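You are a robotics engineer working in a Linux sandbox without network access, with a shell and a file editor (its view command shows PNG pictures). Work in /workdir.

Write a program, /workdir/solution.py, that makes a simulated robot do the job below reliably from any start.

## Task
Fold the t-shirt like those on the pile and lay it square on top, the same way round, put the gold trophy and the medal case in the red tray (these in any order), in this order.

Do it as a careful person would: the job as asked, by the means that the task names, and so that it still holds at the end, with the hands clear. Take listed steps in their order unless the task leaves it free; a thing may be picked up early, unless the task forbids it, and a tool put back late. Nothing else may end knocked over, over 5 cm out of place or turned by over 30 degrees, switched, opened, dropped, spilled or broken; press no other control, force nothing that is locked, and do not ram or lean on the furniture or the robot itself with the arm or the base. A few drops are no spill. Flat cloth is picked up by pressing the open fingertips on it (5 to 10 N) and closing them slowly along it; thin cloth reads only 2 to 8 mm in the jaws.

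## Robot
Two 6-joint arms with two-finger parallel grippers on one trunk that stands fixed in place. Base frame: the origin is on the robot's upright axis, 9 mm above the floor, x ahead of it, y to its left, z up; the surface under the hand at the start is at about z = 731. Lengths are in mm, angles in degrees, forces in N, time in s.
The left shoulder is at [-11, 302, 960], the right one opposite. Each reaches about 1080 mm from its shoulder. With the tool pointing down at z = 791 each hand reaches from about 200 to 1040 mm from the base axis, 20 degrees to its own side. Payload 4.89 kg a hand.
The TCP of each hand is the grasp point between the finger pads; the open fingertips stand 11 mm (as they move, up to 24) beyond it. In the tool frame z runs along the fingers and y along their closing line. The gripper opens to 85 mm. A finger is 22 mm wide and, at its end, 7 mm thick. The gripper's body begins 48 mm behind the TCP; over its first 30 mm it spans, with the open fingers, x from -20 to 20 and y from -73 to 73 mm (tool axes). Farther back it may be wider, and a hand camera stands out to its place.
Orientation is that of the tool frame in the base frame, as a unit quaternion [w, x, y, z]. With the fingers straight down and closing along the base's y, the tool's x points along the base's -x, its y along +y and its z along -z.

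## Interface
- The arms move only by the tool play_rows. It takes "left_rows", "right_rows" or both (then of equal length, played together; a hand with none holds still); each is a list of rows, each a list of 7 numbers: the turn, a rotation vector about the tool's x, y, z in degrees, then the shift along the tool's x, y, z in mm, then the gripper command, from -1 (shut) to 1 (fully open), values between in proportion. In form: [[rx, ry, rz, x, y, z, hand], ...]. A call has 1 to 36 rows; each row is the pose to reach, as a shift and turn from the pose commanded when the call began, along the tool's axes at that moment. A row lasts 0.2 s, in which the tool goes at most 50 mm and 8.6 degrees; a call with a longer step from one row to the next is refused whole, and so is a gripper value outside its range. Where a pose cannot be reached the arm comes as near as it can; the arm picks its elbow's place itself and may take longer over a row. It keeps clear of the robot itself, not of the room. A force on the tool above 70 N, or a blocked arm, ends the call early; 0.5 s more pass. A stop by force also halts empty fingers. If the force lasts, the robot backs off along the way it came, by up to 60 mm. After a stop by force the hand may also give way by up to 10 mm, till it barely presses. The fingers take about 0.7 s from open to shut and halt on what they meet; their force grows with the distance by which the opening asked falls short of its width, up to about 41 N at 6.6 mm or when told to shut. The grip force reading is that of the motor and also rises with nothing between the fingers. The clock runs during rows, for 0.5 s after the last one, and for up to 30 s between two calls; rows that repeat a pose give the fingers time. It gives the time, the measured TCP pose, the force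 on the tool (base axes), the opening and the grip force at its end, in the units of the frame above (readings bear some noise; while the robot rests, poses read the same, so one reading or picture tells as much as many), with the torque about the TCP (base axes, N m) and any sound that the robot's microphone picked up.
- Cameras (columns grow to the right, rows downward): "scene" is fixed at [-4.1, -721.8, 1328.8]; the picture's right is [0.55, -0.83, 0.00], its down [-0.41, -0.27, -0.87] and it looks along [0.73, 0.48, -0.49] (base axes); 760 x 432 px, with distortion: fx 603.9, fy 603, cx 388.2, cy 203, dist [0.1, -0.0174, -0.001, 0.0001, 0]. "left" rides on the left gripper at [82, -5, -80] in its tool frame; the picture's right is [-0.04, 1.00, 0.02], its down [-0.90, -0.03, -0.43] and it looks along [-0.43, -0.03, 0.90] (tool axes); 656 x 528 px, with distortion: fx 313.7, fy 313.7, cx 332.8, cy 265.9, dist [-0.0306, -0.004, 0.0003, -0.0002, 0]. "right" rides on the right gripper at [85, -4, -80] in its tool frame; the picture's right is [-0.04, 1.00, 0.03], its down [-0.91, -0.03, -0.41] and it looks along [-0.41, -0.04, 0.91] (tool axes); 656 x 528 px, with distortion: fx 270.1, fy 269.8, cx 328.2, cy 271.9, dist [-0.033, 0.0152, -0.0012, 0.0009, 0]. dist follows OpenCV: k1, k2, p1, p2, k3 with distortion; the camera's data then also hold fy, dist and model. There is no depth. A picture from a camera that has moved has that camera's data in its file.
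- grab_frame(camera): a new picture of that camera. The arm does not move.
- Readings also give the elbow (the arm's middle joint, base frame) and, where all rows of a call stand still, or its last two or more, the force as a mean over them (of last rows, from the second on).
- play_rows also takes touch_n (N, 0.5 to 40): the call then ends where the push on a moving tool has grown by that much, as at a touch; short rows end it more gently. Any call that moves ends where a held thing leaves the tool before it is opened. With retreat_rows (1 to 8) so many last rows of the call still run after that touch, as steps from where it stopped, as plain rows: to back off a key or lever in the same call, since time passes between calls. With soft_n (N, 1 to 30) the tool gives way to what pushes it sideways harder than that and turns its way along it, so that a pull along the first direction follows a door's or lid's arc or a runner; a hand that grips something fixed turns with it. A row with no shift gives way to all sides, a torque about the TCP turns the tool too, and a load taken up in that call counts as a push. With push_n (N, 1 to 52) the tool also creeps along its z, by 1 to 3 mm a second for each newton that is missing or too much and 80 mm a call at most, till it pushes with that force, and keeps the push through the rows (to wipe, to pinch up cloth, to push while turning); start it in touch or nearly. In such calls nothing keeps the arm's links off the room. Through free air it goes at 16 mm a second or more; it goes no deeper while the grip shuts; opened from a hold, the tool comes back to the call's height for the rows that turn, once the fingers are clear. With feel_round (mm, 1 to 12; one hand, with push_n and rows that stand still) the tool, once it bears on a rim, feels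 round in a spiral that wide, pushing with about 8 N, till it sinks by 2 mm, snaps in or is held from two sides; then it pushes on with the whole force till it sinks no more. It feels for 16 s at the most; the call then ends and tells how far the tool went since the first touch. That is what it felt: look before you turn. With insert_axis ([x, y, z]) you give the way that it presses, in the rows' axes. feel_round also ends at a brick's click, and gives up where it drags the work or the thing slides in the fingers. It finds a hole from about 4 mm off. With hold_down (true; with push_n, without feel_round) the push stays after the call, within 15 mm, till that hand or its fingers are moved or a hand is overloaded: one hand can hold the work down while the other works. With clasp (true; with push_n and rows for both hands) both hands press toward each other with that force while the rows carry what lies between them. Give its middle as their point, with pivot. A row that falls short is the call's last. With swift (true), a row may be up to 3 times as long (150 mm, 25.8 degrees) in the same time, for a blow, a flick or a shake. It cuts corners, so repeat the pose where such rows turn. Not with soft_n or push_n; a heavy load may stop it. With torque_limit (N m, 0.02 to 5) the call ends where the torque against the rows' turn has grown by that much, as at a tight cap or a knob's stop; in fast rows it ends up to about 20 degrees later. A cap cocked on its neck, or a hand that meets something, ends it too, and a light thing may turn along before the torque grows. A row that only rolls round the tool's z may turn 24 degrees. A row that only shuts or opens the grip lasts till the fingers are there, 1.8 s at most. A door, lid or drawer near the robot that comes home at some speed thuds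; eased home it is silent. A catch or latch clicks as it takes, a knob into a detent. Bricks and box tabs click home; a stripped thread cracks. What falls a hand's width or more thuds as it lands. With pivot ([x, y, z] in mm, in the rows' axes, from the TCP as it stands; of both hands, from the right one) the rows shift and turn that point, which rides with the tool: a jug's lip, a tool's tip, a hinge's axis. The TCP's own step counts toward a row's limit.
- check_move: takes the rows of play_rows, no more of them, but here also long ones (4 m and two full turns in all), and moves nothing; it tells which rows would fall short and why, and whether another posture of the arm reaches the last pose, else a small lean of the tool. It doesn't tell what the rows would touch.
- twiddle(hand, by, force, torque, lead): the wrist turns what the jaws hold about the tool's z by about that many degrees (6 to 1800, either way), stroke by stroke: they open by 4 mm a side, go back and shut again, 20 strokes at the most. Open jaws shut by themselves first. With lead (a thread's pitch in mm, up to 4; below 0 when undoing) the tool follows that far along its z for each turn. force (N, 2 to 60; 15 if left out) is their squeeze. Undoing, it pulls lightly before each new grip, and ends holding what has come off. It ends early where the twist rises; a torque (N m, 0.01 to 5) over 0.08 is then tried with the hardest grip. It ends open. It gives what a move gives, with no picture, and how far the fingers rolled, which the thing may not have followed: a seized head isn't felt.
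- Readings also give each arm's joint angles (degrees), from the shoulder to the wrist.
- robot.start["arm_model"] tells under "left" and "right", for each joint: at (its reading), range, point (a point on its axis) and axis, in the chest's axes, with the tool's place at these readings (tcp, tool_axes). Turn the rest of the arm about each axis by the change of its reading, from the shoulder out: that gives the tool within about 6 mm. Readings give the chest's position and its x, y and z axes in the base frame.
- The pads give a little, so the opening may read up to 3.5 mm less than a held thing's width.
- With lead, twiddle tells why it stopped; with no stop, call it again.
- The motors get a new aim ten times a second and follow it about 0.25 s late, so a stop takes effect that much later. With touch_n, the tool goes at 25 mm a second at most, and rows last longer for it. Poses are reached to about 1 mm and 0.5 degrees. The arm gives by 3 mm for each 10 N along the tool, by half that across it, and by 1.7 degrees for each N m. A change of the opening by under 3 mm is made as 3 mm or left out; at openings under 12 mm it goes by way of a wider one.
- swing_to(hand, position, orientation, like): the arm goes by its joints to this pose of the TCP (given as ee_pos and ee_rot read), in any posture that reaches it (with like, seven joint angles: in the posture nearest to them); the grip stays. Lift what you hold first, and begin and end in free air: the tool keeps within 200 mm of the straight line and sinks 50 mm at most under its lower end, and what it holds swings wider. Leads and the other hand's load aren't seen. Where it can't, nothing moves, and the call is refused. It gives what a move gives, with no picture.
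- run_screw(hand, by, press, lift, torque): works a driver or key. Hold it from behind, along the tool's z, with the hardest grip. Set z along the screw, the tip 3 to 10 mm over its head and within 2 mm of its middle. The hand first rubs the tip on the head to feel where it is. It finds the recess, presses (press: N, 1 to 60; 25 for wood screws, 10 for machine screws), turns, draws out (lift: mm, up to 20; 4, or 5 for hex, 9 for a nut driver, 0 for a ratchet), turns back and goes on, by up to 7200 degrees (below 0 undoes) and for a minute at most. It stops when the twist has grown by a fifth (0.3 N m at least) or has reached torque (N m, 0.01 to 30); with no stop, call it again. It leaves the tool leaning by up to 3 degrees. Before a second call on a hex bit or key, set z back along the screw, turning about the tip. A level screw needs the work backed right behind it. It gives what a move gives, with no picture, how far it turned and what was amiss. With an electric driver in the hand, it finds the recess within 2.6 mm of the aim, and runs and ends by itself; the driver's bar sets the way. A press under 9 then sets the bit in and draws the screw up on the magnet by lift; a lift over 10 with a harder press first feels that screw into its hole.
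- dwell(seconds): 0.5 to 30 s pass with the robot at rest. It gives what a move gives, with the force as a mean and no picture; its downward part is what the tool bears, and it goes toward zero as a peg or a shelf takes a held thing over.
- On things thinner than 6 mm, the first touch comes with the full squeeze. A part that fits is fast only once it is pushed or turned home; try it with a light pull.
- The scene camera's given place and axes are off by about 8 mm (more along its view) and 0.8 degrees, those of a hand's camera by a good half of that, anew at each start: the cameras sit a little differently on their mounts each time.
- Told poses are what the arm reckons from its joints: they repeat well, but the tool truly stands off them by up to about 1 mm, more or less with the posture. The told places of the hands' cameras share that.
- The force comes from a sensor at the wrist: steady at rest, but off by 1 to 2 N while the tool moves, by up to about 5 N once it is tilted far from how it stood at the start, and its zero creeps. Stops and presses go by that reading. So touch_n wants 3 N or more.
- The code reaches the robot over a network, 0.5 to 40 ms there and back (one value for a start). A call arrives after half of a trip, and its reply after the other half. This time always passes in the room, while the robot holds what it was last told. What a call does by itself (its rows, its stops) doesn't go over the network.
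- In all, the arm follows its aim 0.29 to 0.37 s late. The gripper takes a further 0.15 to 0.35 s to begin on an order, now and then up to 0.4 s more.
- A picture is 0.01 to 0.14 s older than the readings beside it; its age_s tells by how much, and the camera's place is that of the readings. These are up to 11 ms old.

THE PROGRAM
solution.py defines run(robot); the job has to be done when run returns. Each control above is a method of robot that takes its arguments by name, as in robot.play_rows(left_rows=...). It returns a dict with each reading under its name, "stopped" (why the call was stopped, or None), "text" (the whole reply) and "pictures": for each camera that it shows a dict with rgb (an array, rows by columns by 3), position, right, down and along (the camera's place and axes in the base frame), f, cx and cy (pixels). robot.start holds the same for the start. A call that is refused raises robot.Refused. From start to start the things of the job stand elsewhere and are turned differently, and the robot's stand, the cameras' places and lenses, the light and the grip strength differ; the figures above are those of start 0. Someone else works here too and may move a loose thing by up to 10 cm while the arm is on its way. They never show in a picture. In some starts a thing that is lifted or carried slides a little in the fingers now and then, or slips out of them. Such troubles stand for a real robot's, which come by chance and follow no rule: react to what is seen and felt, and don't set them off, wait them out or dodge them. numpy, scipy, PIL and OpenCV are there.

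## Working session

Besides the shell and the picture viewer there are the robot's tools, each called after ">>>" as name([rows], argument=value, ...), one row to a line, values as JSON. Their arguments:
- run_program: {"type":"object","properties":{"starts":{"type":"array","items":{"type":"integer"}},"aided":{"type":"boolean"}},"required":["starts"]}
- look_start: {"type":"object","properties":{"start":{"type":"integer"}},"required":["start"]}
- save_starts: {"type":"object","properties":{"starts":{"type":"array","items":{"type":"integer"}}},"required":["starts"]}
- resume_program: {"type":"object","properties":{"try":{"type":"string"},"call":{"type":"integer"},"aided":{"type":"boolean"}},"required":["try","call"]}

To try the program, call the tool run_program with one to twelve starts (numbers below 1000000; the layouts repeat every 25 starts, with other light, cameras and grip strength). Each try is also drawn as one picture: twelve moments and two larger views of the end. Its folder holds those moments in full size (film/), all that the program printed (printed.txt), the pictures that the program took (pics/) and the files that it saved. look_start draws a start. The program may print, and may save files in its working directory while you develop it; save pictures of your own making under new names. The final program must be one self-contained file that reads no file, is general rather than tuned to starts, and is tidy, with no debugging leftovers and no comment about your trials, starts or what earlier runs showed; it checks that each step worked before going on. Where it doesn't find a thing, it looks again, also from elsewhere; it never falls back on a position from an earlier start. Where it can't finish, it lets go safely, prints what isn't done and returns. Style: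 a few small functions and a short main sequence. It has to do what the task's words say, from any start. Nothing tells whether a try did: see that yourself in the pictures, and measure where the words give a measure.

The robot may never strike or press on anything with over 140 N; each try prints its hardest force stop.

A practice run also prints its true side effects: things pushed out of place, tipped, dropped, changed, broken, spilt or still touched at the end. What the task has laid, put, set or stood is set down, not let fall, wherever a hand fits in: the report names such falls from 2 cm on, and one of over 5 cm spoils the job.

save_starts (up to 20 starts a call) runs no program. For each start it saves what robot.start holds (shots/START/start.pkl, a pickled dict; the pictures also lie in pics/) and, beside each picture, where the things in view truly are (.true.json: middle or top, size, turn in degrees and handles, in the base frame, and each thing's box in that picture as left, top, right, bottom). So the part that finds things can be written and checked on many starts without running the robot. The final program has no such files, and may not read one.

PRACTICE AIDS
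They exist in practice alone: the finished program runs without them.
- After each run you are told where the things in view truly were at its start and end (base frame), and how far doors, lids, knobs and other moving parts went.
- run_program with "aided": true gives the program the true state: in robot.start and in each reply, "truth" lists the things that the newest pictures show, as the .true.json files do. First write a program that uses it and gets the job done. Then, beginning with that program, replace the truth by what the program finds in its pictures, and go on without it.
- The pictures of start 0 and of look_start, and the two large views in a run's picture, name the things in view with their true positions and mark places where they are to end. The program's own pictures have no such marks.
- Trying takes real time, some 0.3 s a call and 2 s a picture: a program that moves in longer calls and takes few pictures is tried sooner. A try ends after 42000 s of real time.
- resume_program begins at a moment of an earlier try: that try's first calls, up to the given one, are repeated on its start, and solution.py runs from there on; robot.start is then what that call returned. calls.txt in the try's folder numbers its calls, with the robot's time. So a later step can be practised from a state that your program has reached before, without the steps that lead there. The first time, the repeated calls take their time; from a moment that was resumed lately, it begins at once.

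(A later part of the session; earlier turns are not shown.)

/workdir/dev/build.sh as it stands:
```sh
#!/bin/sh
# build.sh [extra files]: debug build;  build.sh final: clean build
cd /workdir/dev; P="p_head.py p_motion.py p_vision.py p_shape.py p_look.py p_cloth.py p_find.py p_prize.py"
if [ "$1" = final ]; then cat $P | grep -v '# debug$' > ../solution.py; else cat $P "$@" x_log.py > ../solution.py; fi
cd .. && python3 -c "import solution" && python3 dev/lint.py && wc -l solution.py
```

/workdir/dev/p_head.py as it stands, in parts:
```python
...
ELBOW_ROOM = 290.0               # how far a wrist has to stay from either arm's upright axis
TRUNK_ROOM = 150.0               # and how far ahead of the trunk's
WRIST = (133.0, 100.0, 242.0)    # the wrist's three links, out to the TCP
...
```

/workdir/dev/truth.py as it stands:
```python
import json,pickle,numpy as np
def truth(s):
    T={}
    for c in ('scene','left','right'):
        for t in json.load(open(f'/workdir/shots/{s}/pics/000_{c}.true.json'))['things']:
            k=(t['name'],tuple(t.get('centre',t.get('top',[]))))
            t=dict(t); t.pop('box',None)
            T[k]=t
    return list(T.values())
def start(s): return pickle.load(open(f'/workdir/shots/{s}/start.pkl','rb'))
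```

>>> run_program(starts=[130,134,136,140,143,149])

```text
start 130: the program ran to its end; ended at 216 s after 105 calls; force stops 0; side effects: none; picture: runs/042_start130/film.png
truly, at the start (base frame, mm): green t-shirt middle [544.0, 273.0, 754.0], its own corners (two of the hem, then the upper outer ends) [[381.0, 38.0, 754.0], [270.0, 352.0, 754.0], [568.0, 549.0, 755.0], [737.0, 73.0, 755.0]], the middle of its top edge [735.0, 340.0, 754.0], 100% lying open; gold trophy middle [747.0, -104.0, 786.0], turned -146.0 degrees; prize tray top [793.0, -229.0, 756.0], turned 105.0 degrees; medal case middle [792.0, -43.0, 762.0], turned -10.0 degrees; cream folding board middle [538.0, 270.0, 749.0], turned -71.0 degrees; folded green t-shirt middle [535.0, -164.0, 783.0], turned -80.0 degrees; folded green t-shirt middle [545.0, -163.0, 762.0], turned -83.0 degrees; white shirt board middle [540.0, -158.0, 749.0], turned -82.0 degrees; red tray middle [793.0, -229.0, 763.0], turned 105.0 degrees; small prize board middle [776.0, -162.0, 749.0], turned -75.0 degrees
truly, at the end (base frame, mm): green t-shirt middle [528.0, -167.0, 806.0], its own corners (two of the hem, then the upper outer ends) [[624.0, -107.0, 805.0], [639.0, -167.0, 803.0], [525.0, -196.0, 803.0], [503.0, -165.0, 798.0]], the middle of its top edge [632.0, -143.0, 800.0], 26% lying open; gold trophy middle [801.0, -261.0, 790.0], turned -164.0 degrees; prize tray top [793.0, -229.0, 756.0], turned 105.0 degrees; medal case middle [786.0, -197.0, 766.0], turned -165.0 degrees; cream folding board middle [538.0, 270.0, 749.0], turned -71.0 degrees; folded green t-shirt middle [535.0, -164.0, 783.0], turned -80.0 degrees; folded green t-shirt middle [545.0, -163.0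, 762.0], turned -83.0 degrees; white shirt board middle [540.0, -158.0, 749.0], turned -82.0 degrees; red tray middle [793.0, -229.0, 763.0], turned 105.0 degrees; small prize board middle [776.0, -162.0, 749.0], turned -75.0 degrees

start 134: the program ran to its end; ended at 242 s after 124 calls; force stops 0; side effects: none; picture: runs/042_start134/film.png
truly, at the start (base frame, mm): green t-shirt middle [468.0, 138.0, 747.0], its own corners (two of the hem, then the upper outer ends) [[231.0, -23.0, 745.0], [384.0, 181.0, 764.0], [581.0, 392.0, 746.0], [577.0, -112.0, 746.0]], the middle of its top edge [667.0, 139.0, 746.0], 98% lying open; gold trophy middle [570.0, -239.0, 777.0], turned 79.0 degrees; prize tray top [560.0, -394.0, 748.0], turned 90.0 degrees; medal case middle [638.0, -167.0, 754.0], turned 165.0 degrees; red tray middle [560.0, -394.0, 755.0], turned 90.0 degrees; folded green t-shirt middle [340.0, -296.0, 775.0], turned -84.0 degrees; small prize board middle [561.0, -310.0, 741.0], turned -92.0 degrees; cream folding board middle [458.0, 141.0, 741.0], turned -90.0 degrees; folded green t-shirt middle [352.0, -287.0, 754.0], turned -87.0 degrees; white shirt board middle [345.0, -290.0, 741.0], turned -86.0 degrees; orange duster middle [725.0, -370.0, 762.0], its own corners [[743.0, -354.0, 745.0], [793.0, -438.0, 748.0], [779.0, -347.0, 799.0], [638.0, -256.0, 775.0]], 31% lying open; blue dish middle [754.0, -379.0, 752.0], turned -97.0 degrees
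truly, at the end (base frame, mm): green t-shirt middle [327.0, -294.0, 799.0], its own corners (two of the hem, then the upper outer ends) [[431.0, -249.0, 800.0], [436.0, -327.0, 796.0], [324.0, -322.0, 800.0], [316.0, -275.0, 790.0]], the middle of its top edge [435.0, -292.0, 792.0], 27% lying open; gold trophy middle [561.0, -432.0, 782.0], turned 1.0 degrees; prize tray top [561.0, -394.0, 748.0], turned 90.0 degrees; medal case middle [560.0, -362.0, 758.0], turned -179.0 degrees; red tray middle [561.0, -394.0, 755.0], turned 90.0 degrees; small prize board middle [561.0, -310.0, 741.0], turned -92.0 degrees; folded green t-shirt middle [340.0, -296.0, 775.0], turned -84.0 degrees; orange duster middle [725.0, -370.0, 762.0], its own corners [[743.0, -354.0, 745.0], [793.0, -438.0, 748.0], [779.0, -347.0, 799.0], [638.0, -256.0, 775.0]], 31% lying open; folded green t-shirt middle [352.0, -287.0, 754.0], turned -87.0 degrees; white shirt board middle [345.0, -290.0, 741.0], turned -86.0 degrees; blue dish middle [754.0, -379.0, 752.0], turned -97.0 degrees; cream folding board middle [458.0, 141.0, 741.0], turned -90.0 degrees

start 136: the program ran to its end; ended at 216 s after 107 calls; force stops 0; side effects: none; picture: runs/042_start136/film.png
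truly, at the start (base frame, mm): green t-shirt middle [575.0, 269.0, 744.0], its own corners (two of the hem, then the upper outer ends) [[405.0, 40.0, 743.0], [304.0, 357.0, 744.0], [608.0, 544.0, 744.0], [761.0, 64.0, 744.0]], the middle of its top edge [768.0, 331.0, 743.0], 100% lying open; gold trophy middle [727.0, -119.0, 778.0], turned 150.0 degrees; prize tray top [741.0, -234.0, 745.0], turned 94.0 degrees; medal case middle [756.0, -44.0, 752.0], turned 178.0 degrees; folded green t-shirt middle [516.0, -212.0, 772.0], turned -75.0 degrees; folded green t-shirt middle [525.0, -206.0, 751.0], turned -77.0 degrees; red tray middle [741.0, -234.0, 752.0], turned 94.0 degrees; white shirt board middle [520.0, -206.0, 738.0], turned -76.0 degrees; small prize board middle [736.0, -161.0, 738.0], turned -86.0 degrees; cream folding board middle [569.0, 267.0, 739.0], turned -72.0 degrees; orange duster middle [936.0, -195.0, 759.0], its own corners [[945.0, -174.0, 742.0], [1022.0, -237.0, 746.0], [975.0, -149.0, 784.0], [821.0, -104.0, 777.0]], 32% lying open; blue dish middle [964.0, -195.0, 750.0], turned -76.0 degrees
truly, at the end (base frame, mm): green t-shirt middle [504.0, -210.0, 796.0], its own corners (two of the hem, then the upper outer ends) [[602.0, -149.0, 800.0], [614.0, -206.0, 799.0], [519.0, -250.0, 791.0], [474.0, -174.0, 792.0]], the middle of its top edge [604.0, -184.0, 794.0], 26% lying open; gold trophy middle [744.0, -270.0, 782.0], turned -177.0 degrees; prize tray top [741.0, -234.0, 745.0], turned 94.0 degrees; medal case middle [740.0, -202.0, 756.0], turned -176.0 degrees; folded green t-shirt middle [516.0, -212.0, 772.0], turned -75.0 degrees; cream folding board middle [569.0, 267.0, 739.0], turned -72.0 degrees; folded green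 t-shirt middle [525.0, -206.0, 751.0], turned -77.0 degrees; white shirt board middle [520.0, -206.0, 738.0], turned -76.0 degrees; red tray middle [741.0, -234.0, 752.0], turned 94.0 degrees; small prize board middle [736.0, -161.0, 738.0], turned -86.0 degrees

start 140: the program ran to its end; ended at 215 s after 105 calls; force stops 0; side effects: none; picture: runs/042_start140/film.png
truly, at the start (base frame, mm): green t-shirt middle [551.0, 220.0, 745.0], its own corners (two of the hem, then the upper outer ends) [[325.0, 46.0, 743.0], [313.0, 379.0, 743.0], [657.0, 476.0, 746.0], [674.0, -28.0, 746.0]], the middle of its top edge [753.0, 227.0, 745.0], 100% lying open; gold trophy middle [751.0, -162.0, 775.0], turned 136.0 degrees; prize tray top [726.0, -302.0, 746.0], turned 93.0 degrees; medal case middle [684.0, -130.0, 752.0], turned 134.0 degrees; folded green t-shirt middle [506.0, -278.0, 774.0], turned -82.0 degrees; cream folding board middle [544.0, 220.0, 740.0], turned -88.0 degrees; folded green t-shirt middle [516.0, -273.0, 752.0], turned -85.0 degrees; white shirt board middle [511.0, -272.0, 740.0], turned -83.0 degrees; red tray middle [726.0, -302.0, 753.0], turned 93.0 degrees; small prize board middle [725.0, -239.0, 739.0], turned -85.0 degrees
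truly, at the end (base frame, mm): green t-shirt middle [494.0, -275.0, 798.0], its own corners (two of the hem, then the upper outer ends) [[598.0, -233.0, 797.0], [604.0, -290.0, 800.0], [498.0, -286.0, 789.0], [468.0, -236.0, 793.0]], the middle of its top edge [602.0, -268.0, 792.0], 27% lying open; gold trophy middle [728.0, -338.0, 779.0], turned -176.0 degrees; prize tray top [726.0, -302.0, 746.0], turned 93.0 degrees; medal case middle [725.0, -273.0, 756.0], turned 3.0 degrees; folded green t-shirt middle [506.0, -278.0, 774.0], turned -82.0 degrees; folded green t-shirt middle [516.0, -273.0, 752.0], turned -85.0 degrees; white shirt board middle [511.0, -272.0, 740.0], turned -83.0 degrees; cream folding board middle [544.0, 220.0, 740.0], turned -88.0 degrees; red tray middle [726.0, -302.0, 753.0], turned 93.0 degrees; small prize board middle [725.0, -239.0, 739.0], turned -85.0 degrees

start 143: the program ran to its end; ended at 221 s after 110 calls; force stops 0; side effects: none; picture: runs/042_start143/film.png
truly, at the start (base frame, mm): green t-shirt middle [545.0, 126.0, 757.0], its own corners (two of the hem, then the upper outer ends) [[319.0, -51.0, 756.0], [442.0, 159.0, 760.0], [636.0, 388.0, 756.0], [672.0, -115.0, 756.0]], the middle of its top edge [741.0, 143.0, 756.0], 97% lying open; gold trophy middle [663.0, -291.0, 786.0], turned 27.0 degrees; prize tray top [662.0, -408.0, 757.0], turned 90.0 degrees; medal case middle [623.0, -238.0, 764.0], turned 95.0 degrees; red tray middle [662.0, -408.0, 764.0], turned 90.0 degrees; small prize board middle [649.0, -344.0, 750.0], turned -87.0 degrees; folded green t-shirt middle [429.0, -331.0, 785.0], turned -90.0 degrees; folded green t-shirt middle [439.0, -329.0, 764.0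], turned -93.0 degrees; orange duster middle [819.0, -416.0, 773.0], its own corners [[832.0, -402.0, 755.0], [896.0, -474.0, 758.0], [868.0, -380.0, 807.0], [722.0, -312.0, 774.0]], 31% lying open; white shirt board middle [434.0, -326.0, 751.0], turned -91.0 degrees; cream folding board middle [533.0, 128.0, 751.0], turned -86.0 degrees; blue dish middle [848.0, -422.0, 763.0], turned -89.0 degrees
truly, at the end (base frame, mm): green t-shirt middle [419.0, -329.0, 808.0], its own corners (two of the hem, then the upper outer ends) [[520.0, -290.0, 809.0], [521.0, -372.0, 805.0], [415.0, -356.0, 800.0], [406.0, -293.0, 805.0]], the middle of its top edge [531.0, -333.0, 798.0], 28% lying open; gold trophy middle [663.0, -439.0, 789.0], turned 6.0 degrees; prize tray top [663.0, -408.0, 757.0], turned 90.0 degrees; medal case middle [662.0, -378.0, 768.0], turned 0.0 degrees; folded green t-shirt middle [429.0, -331.0, 785.0], turned -90.0 degrees; folded green t-shirt middle [439.0, -329.0, 764.0], turned -93.0 degrees; white shirt board middle [434.0, -326.0, 751.0], turned -91.0 degrees; red tray middle [663.0, -408.0, 764.0], turned 90.0 degrees; small prize board middle [649.0, -344.0, 750.0], turned -87.0 degrees; cream folding board middle [533.0, 128.0, 751.0], turned -86.0 degrees; orange duster middle [819.0, -416.0, 773.0], its own corners [[832.0, -402.0, 755.0], [896.0, -474.0, 758.0], [868.0, -380.0, 807.0], [722.0, -312.0, 774.0]], 31% lying open; blue dish middle [848.0, -422.0, 763.0], turned -89.0 degrees

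start 149: the program ran to its end; ended at 222 s after 111 calls; force stops 0; side effects: none; picture: runs/042_start149/film.png
truly, at the start (base frame, mm): green t-shirt middle [512.0, 117.0, 744.0], its own corners (two of the hem, then the upper outer ends) [[293.0, -67.0, 744.0], [268.0, 265.0, 744.0], [608.0, 377.0, 745.0], [645.0, -126.0, 745.0]], the middle of its top edge [714.0, 132.0, 744.0], 100% lying open; gold trophy middle [609.0, -295.0, 776.0], turned 138.0 degrees; prize tray top [639.0, -409.0, 747.0], turned 96.0 degrees; medal case middle [673.0, -221.0, 753.0], turned -53.0 degrees; cream folding board middle [506.0, 116.0, 739.0], turned -86.0 degrees; red tray middle [639.0, -409.0, 754.0], turned 96.0 degrees; small prize board middle [638.0, -354.0, 740.0], turned -82.0 degrees; folded green t-shirt middle [406.0, -347.0, 773.0], turned -81.0 degrees; orange duster middle [811.0, -440.0, 760.0], its own corners [[824.0, -421.0, 743.0], [892.0, -490.0, 747.0], [858.0, -403.0, 791.0], [704.0, -351.0, 779.0]], 31% lying open; folded green t-shirt middle [418.0, -338.0, 752.0], turned -83.0 degrees; white shirt board middle [411.0, -341.0, 739.0], turned -82.0 degrees; blue dish middle [840.0, -443.0, 752.0], turned -83.0 degrees
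truly, at the end (base frame, mm): green t-shirt middle [399.0, -347.0, 798.0], its own corners (two of the hem, then the upper outer ends) [[504.0, -294.0, 798.0], [512.0, -365.0, 794.0], [403.0, -391.0, 792.0], [376.0, -333.0, 791.0]], the middle of its top edge [503.0, -321.0, 794.0], 26% lying open; gold trophy middle [642.0, -441.0, 780.0], turned -171.0 degrees; prize tray top [639.0, -409.0, 747.0], turned 96.0 degrees; medal case middle [637.0, -380.0, 757.0], turned -174.0 degrees; folded green t-shirt middle [407.0, -347.0, 773.0], turned -81.0 degrees; folded green t-shirt middle [418.0, -338.0, 752.0], turned -83.0 degrees; red tray middle [639.0, -409.0, 754.0], turned 96.0 degrees; white shirt board middle [411.0, -341.0, 739.0], turned -82.0 degrees; small prize board middle [638.0, -354.0, 740.0], turned -82.0 degrees; orange duster middle [811.0, -440.0, 760.0], its own corners [[824.0, -421.0, 743.0], [892.0, -490.0, 747.0], [858.0, -403.0, 791.0], [704.0, -351.0, 779.0]], 31% lying open; cream folding board middle [506.0, 116.0, 739.0], turned -86.0 degrees; blue dish middle [840.0, -443.0, 752.0], turned -83.0 degrees
```

```bash
cd /workdir/dev && python3 stages.py 4 380 'pack|end' 042; cd ..; for d in runs/042_*; do echo $d; grep -E '^(pack|end|strip|Stopped|Not done)|out of reach|blocked|left the tool' $d/log.txt | cut -c1-250; done
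```

```text
18
runs/042_start130
strip [534.4 263.8 753. ] 18.451877388056495 [448.2 176.9]
pack [425.1 227.4 753. ] 19.46463951312588 [217.6 181.5]
pack [471.2 158.7 753. ] 19.667112246694984 [219.3 182.8]
end [-109.8  -95.4] [115.2  90.7]
runs/042_start134
strip [449.7 135.5 744.3] -3.1694457573165518 [450.4 181.1]
#62 t=123.4/1402 l[257.7 218.3 797.2] F-0.5 o22.3 r[236.9  75.4 805.8] F-0.7 o21.6 !! left hand out of reach, approached as far as the arm can: row 23 (row 23: the arm would meet the robot's body; short by 12.0 mm and 0.0 degrees)
pack [324.6 142.1 744.3] 1.706292522119676 [221.5 184.7]
pack [430.8 103.5 744.3] 2.1417451684412185 [220.4 186.7]
end [-111.3  -95. ] [112.9 101.8]
runs/042_start136
strip [566.6 255.2 741.8] 15.626275616914047 [450.1 176.8]
pack [454.1 225.8 741.8] 17.975023219469044 [219.2 183.8]
pack [500.4 155.5 741.8] 18.52624495637954 [220.  184.5]
end [-109.6  -90.2] [110.5  93.9]
runs/042_start140
strip [538.1 214.2 743.4] 0.2976757647770628 [450.2 183.2]
pack [413.9 215.2 743.4] 4.6118226863122755 [219.  185.6]
pack [442.6 138.  743.4] 6.497471882729145 [219.6 187.1]
end [-109.   -98.9] [114.1  99.7]
runs/042_start143
strip [527.9 124.9 754.3] 3.304301228622628 [450.6 182.9]
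pack [405.4 117.3 754.3] 2.802819336676893 [225.2 190.5]
pack [431.3 101.5 754.3] 3.668916958712553 [225.5 192.3]
end [-108.5  -98.7] [117.6  99.6]
runs/042_start149
strip [502.1 107.  742.6] 1.1208194860354697 [451.6 177.6]
pack [379.8 105.9 742.6] -1.7561773898672617 [220.2 184.2]
pack [430.5  98.6 742.6] -0.6190669490841185 [220.  184.6]
end [-106.7  -96.1] [118.   96.6]
```

View /workdir/v/m.jpg

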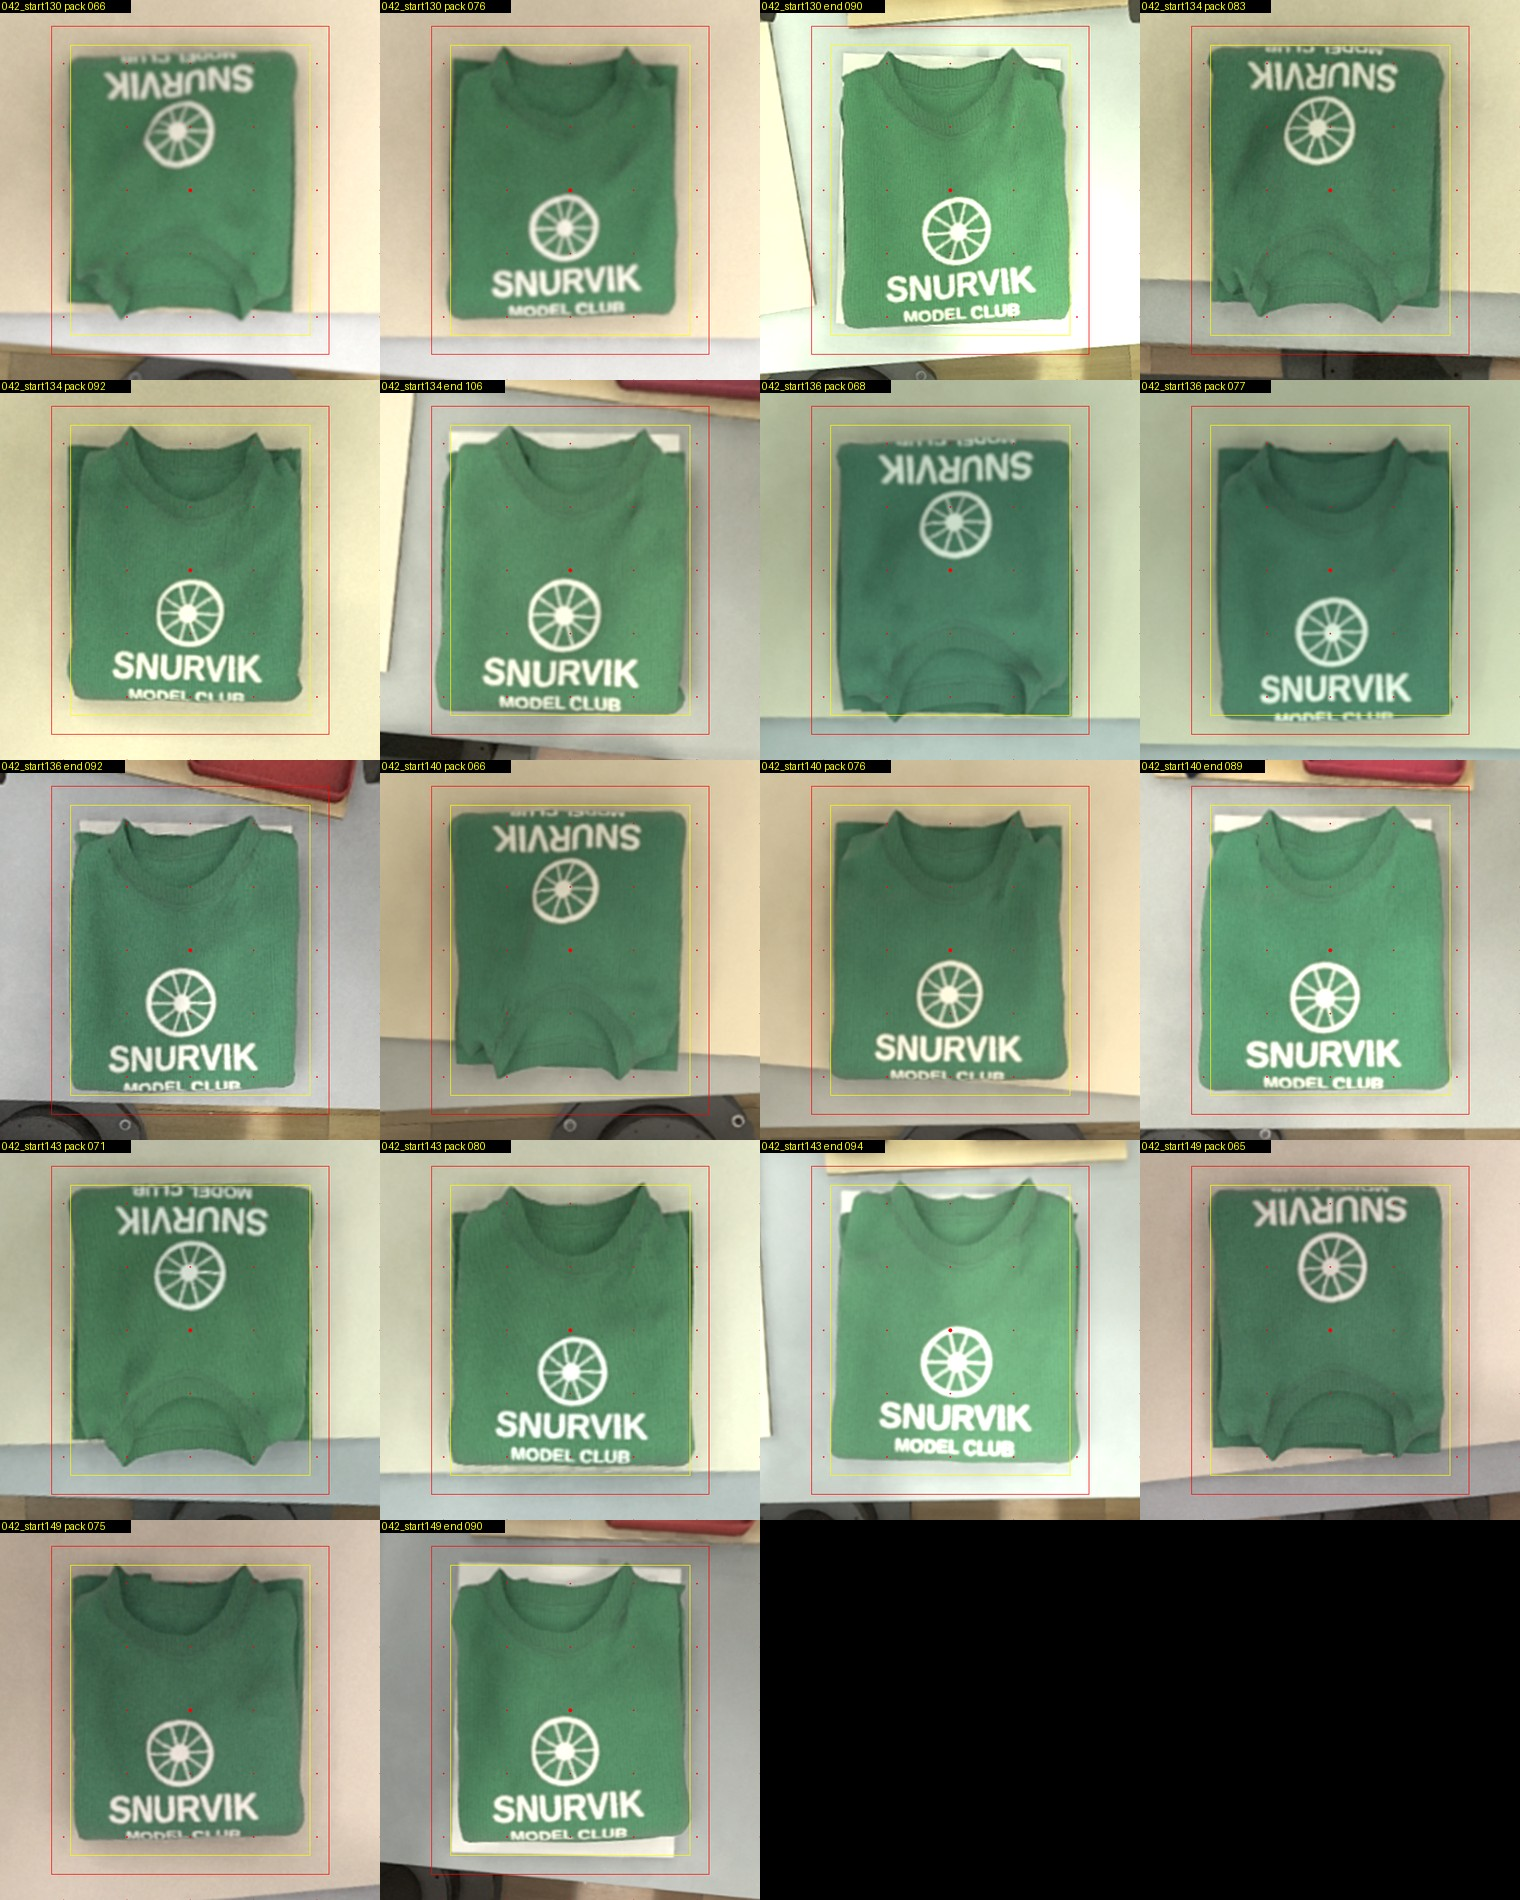

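```bash
cd /workdir; grep -A6 -B5 '^#62 ' runs/042_start134/log.txt | cut -c1-330; cat dev/mk16.py; cat runs/042_start134/calls.txt | sed -n 55,66p | cut -c1-200
```

```text
#57 t=109.6/971 l[649.3 208.8 794.9] F0.1 o46.5 r[642.8  41.3 796. ] F0.9 o46.0
#58 t=111.8/1009 touch_n=3 r[642.6  41.7 769.8] F3.0 o46.0 !! stopped in row 8 (right hand): the force on the tool changed by as much as was asked; the commanded pose now lies on the row's line, as far along as the tool got
#59 t=114.0/1067 touch_n=3 l[648.5 209.  770.4] F2.7 o46.5 !! stopped in row 8 (left hand): the force on the tool changed by as much as was asked; the commanded pose now lies on the row's line, as far along as the tool got
#60 t=115.8/1115 push_n=6 l[648.8 208.8 769.5] F6.2 o46.7 r[642.7  41.9 769.3] F5.3 o46.5
#61 t=118.2/1211 push_n=6 l[626.6 209.3 772.2] F5.9 o3.7 r[619.6  44.4 771.9] F5.3 o2.8
#62 t=123.4/1402 l[257.7 218.3 797.2] F-0.5 o22.3 r[236.9  75.4 805.8] F-0.7 o21.6 !! left hand out of reach, approached as far as the arm can: row 23 (row 23: the arm would meet the robot's body; short by 12.0 mm and 0.0 degrees)
#63 t=124.5/1424 l[241.1 220.2 873.1] F-1.4 o22.3 r[227.3  76.1 871.8] F-0.8 o21.6
#64 t=128.3/1430 l[ 357.1  140.7 1060. ] F-0.9 o85.1 r[ 520.2 -400.7 1027.6] F0.3 o84.9
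#65 grab_frame left
pack [324.6 142.1 744.3] 1.706292522119676 [221.5 184.7]
#66 t=130.6/1433 l[324.6 141.9 803.5] F-0.7 o85.1 r[ 519.8 -399.6 1029.7] F0.9 o84.9
#67 t=133.3/1489 touch_n=3 l[325.1 141.7 766.7] F1.7 o85.1 !! stopped in row 11 (left hand): the force on the tool changed by as much as was asked; the commanded pose now lies on the row's line, as far along as the tool got
from truth import *
import sys
L=[]
for s in range(25):
    T=truth(s); b=[t for t in T if t['name']=='cream folding board'][0]; p=max((t for t in T if t['name']=='folded green t-shirt'),key=lambda t:t['centre'][2])
    key=[k for k in b if 'turn' in k or 'yaw' in k][0]
    L.append((s,b['centre'][0],b['centre'][1],b['centre'][2]+4,b[key]+90,p['centre'][0],p['centre'][1],p[key]+90))
open('e16.py','w').write(f'''
LAY = {L}
class Dry(Rig):
    def __init__(s, robot):
        super().__init__(robot); s.rec = None
    def pose(s, hand):
        return s.rec[hand][-1] if s.rec else super().pose(hand)
    def begin(s):
        s.rec = None; s.rec = {{h: [s.pose(h)] for h in HANDS}}
    def move(s, ways, step=46.0, **how):
        if not s.rec: return super().move(ways, step, **how)
        if how: ways = {{h: w[-1:] for h, w in ways.items()}}
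        n = len(next(iter(ways.values())))
        for i in range(n):
            if n > 30 and i % 2 and i < n - 1: continue
            for h in HANDS: s.rec[h].append(s.in_reach(h, ways[h][i]) if h in ways else s.rec[h][-1])
        return True
    def press(s, hands, force):
        for h in ("right", "left"): s.move({{h: [raised(s.pose(h), -28)]}})
    def check(s):
        import re
        rec, s.rec = s.rec, None
        t = s.robot.r.check_move(**{{h + "_rows": s.rows(h, rec[h][1:]) for h in HANDS}})["text"]
        return "" if "every row" in t else "; ".join(l[0] + " " + re.sub(r"(; an|; no|\\)).*", "", l.split("short: ")[1])[:130] for l in t.split("\\n") if "short: " in l)
def run(robot):
    rig = Dry(robot); stand_clear(rig)
    for s, x, y, z, yaw, px, py, pyaw in LAY:
        for dx, dy, da in {sys.argv[1]}:
            shirt, pile = Frame([x + dx, y + dy, z], yaw + da), Frame([px, py, z + 31], pyaw)
            for op in ("side-1", "side1", "half", "carry"):
                rig.begin()
                if op[0] == "s":
                    side = int(op[4:]); holds = {{"left": (113, 180), "right": (-203, 139)}}
                    grips = {{hand: Grip(shirt.moved(x, y * side, 90 * side), -90 * side) for hand, (x, y) in holds.items()}}
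                    pinch(rig, grips, 42); fold_over(rig, grips, {{hand: 2 * (y - 92) - 4 for hand, (_, y) in holds.items()}}, 14, 14)
                elif op == "half":
                    grips = shoulder_grips(shirt.moved(222 - 48, 0), 30)
                    pinch(rig, grips, 46); fold_over(rig, grips, dict.fromkeys(HANDS, 450 - 94), 22, 18)
                else:
                    pack = shirt.moved(-122, 0); m = pack.origin
                    start = pack.moved(max(20, 430 - m[0]), np.clip(100 - m[1], -80, 0), 2).moved(108 - 59, 0); grips = shoulder_grips(start, 0)
                    pinch(rig, grips, 61, lean=5)
                    follow_through(rig, {{h: carry(g, start, pile.moved(-102, 0, z=10), 157) for h, g in grips.items()}})
                t = rig.check()
                if t: print("@", s, dx, dy, da, op, t)
''')
55 106.0 s play_rows
56 106.0 s grab_frame
57 109.6 s play_rows
58 111.8 s play_rows
59 114.0 s play_rows
60 115.8 s play_rows
61 118.2 s play_rows
62 123.4 s play_rows
63 124.5 s play_rows
64 128.3 s play_rows
65 128.3 s grab_frame
66 130.6 s play_rows
```

```bash
cd /workdir/dev && sed -i 's/^TRUNK_ROOM = 150.0 /TRUNK_ROOM = 175.0 /' p_head.py && python3 mk16.py "((0,0,0),(-15,10,4),(-10,-10,-4))" && ./build.sh e16.py
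```

```text
unused set()
rig. begin 845
rig. check 858
long lines [816, 838, 848, 849, 855, 871, 873, 874, 875]
879 solution.py
```

>>> resume_program(try="039_start97", call=1)

```text
start 97: the program ran to its end; ended at 8 s after 301 calls; force stops 0; side effects: none; picture: runs/043_start97/film.png
truly, at the start (base frame, mm): green t-shirt middle [636.0, 221.0, 749.0], its own corners (two of the hem, then the upper outer ends) [[417.0, 38.0, 749.0], [393.0, 370.0, 749.0], [733.0, 481.0, 750.0], [768.0, -23.0, 750.0]], the middle of its top edge [838.0, 235.0, 749.0], 100% lying open; gold trophy middle [761.0, -175.0, 781.0], turned 0.0 degrees; prize tray top [765.0, -293.0, 751.0], turned 92.0 degrees; medal case middle [715.0, -117.0, 757.0], turned 98.0 degrees; folded green t-shirt middle [527.0, -249.0, 779.0], turned -87.0 degrees; folded green t-shirt middle [537.0, -248.0, 758.0], turned -89.0 degrees; white shirt board middle [532.0, -244.0, 744.0], turned -88.0 degrees; cream folding board middle [630.0, 220.0, 744.0], turned -86.0 degrees; small prize board middle [751.0, -234.0, 744.0], turned -83.0 degrees; red tray middle [765.0, -293.0, 758.0], turned 92.0 degrees
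truly, at the end (base frame, mm): green t-shirt middle [636.0, 221.0, 749.0], its own corners (two of the hem, then the upper outer ends) [[417.0, 38.0, 749.0], [393.0, 370.0, 749.0], [733.0, 481.0, 750.0], [768.0, -23.0, 750.0]], the middle of its top edge [838.0, 235.0, 749.0], 100% lying open; gold trophy middle [761.0, -175.0, 781.0], turned 0.0 degrees; prize tray top [765.0, -293.0, 751.0], turned 92.0 degrees; medal case middle [715.0, -117.0, 757.0], turned 98.0 degrees; folded green t-shirt middle [527.0, -249.0, 779.0], turned -87.0 degrees; folded green t-shirt middle [537.0, -248.0, 758.0], turned -89.0 degrees; white shirt board middle [532.0, -244.0, 744.0], turned -88.0 degrees; cream folding board middle [630.0, 220.0, 744.0], turned -86.0 degrees; red tray middle [765.0, -293.0, 758.0], turned 92.0 degrees; small prize board middle [751.0, -234.0, 744.0], turned -83.0 degrees
```

```bash
cd /workdir; grep '^@' runs/043_start97/log.txt | cut -c1-300
```

```text
@ 9 -10 -10 -4 half l row 28, 29, 30 (row 28: the arm would meet the robot's body; short by 4.0 mm and 0.0 degrees
```

```bash
cd /workdir/dev && ./build.sh final && md5sum ../solution.py && grep -n -i -E "debug|print\(|open\(" ../solution.py
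```

```text
unused set()
long lines []
804 solution.py
e79bbeca1c43b779439d467c28bff729  ../solution.py
792:        print(f"Stopped, as {trouble}.")
800:        print("Not done: the t-shirt doesn't lie folded on the pile.")
803:            print(f"Not done: the {prize.name} isn't in the tray.")
```

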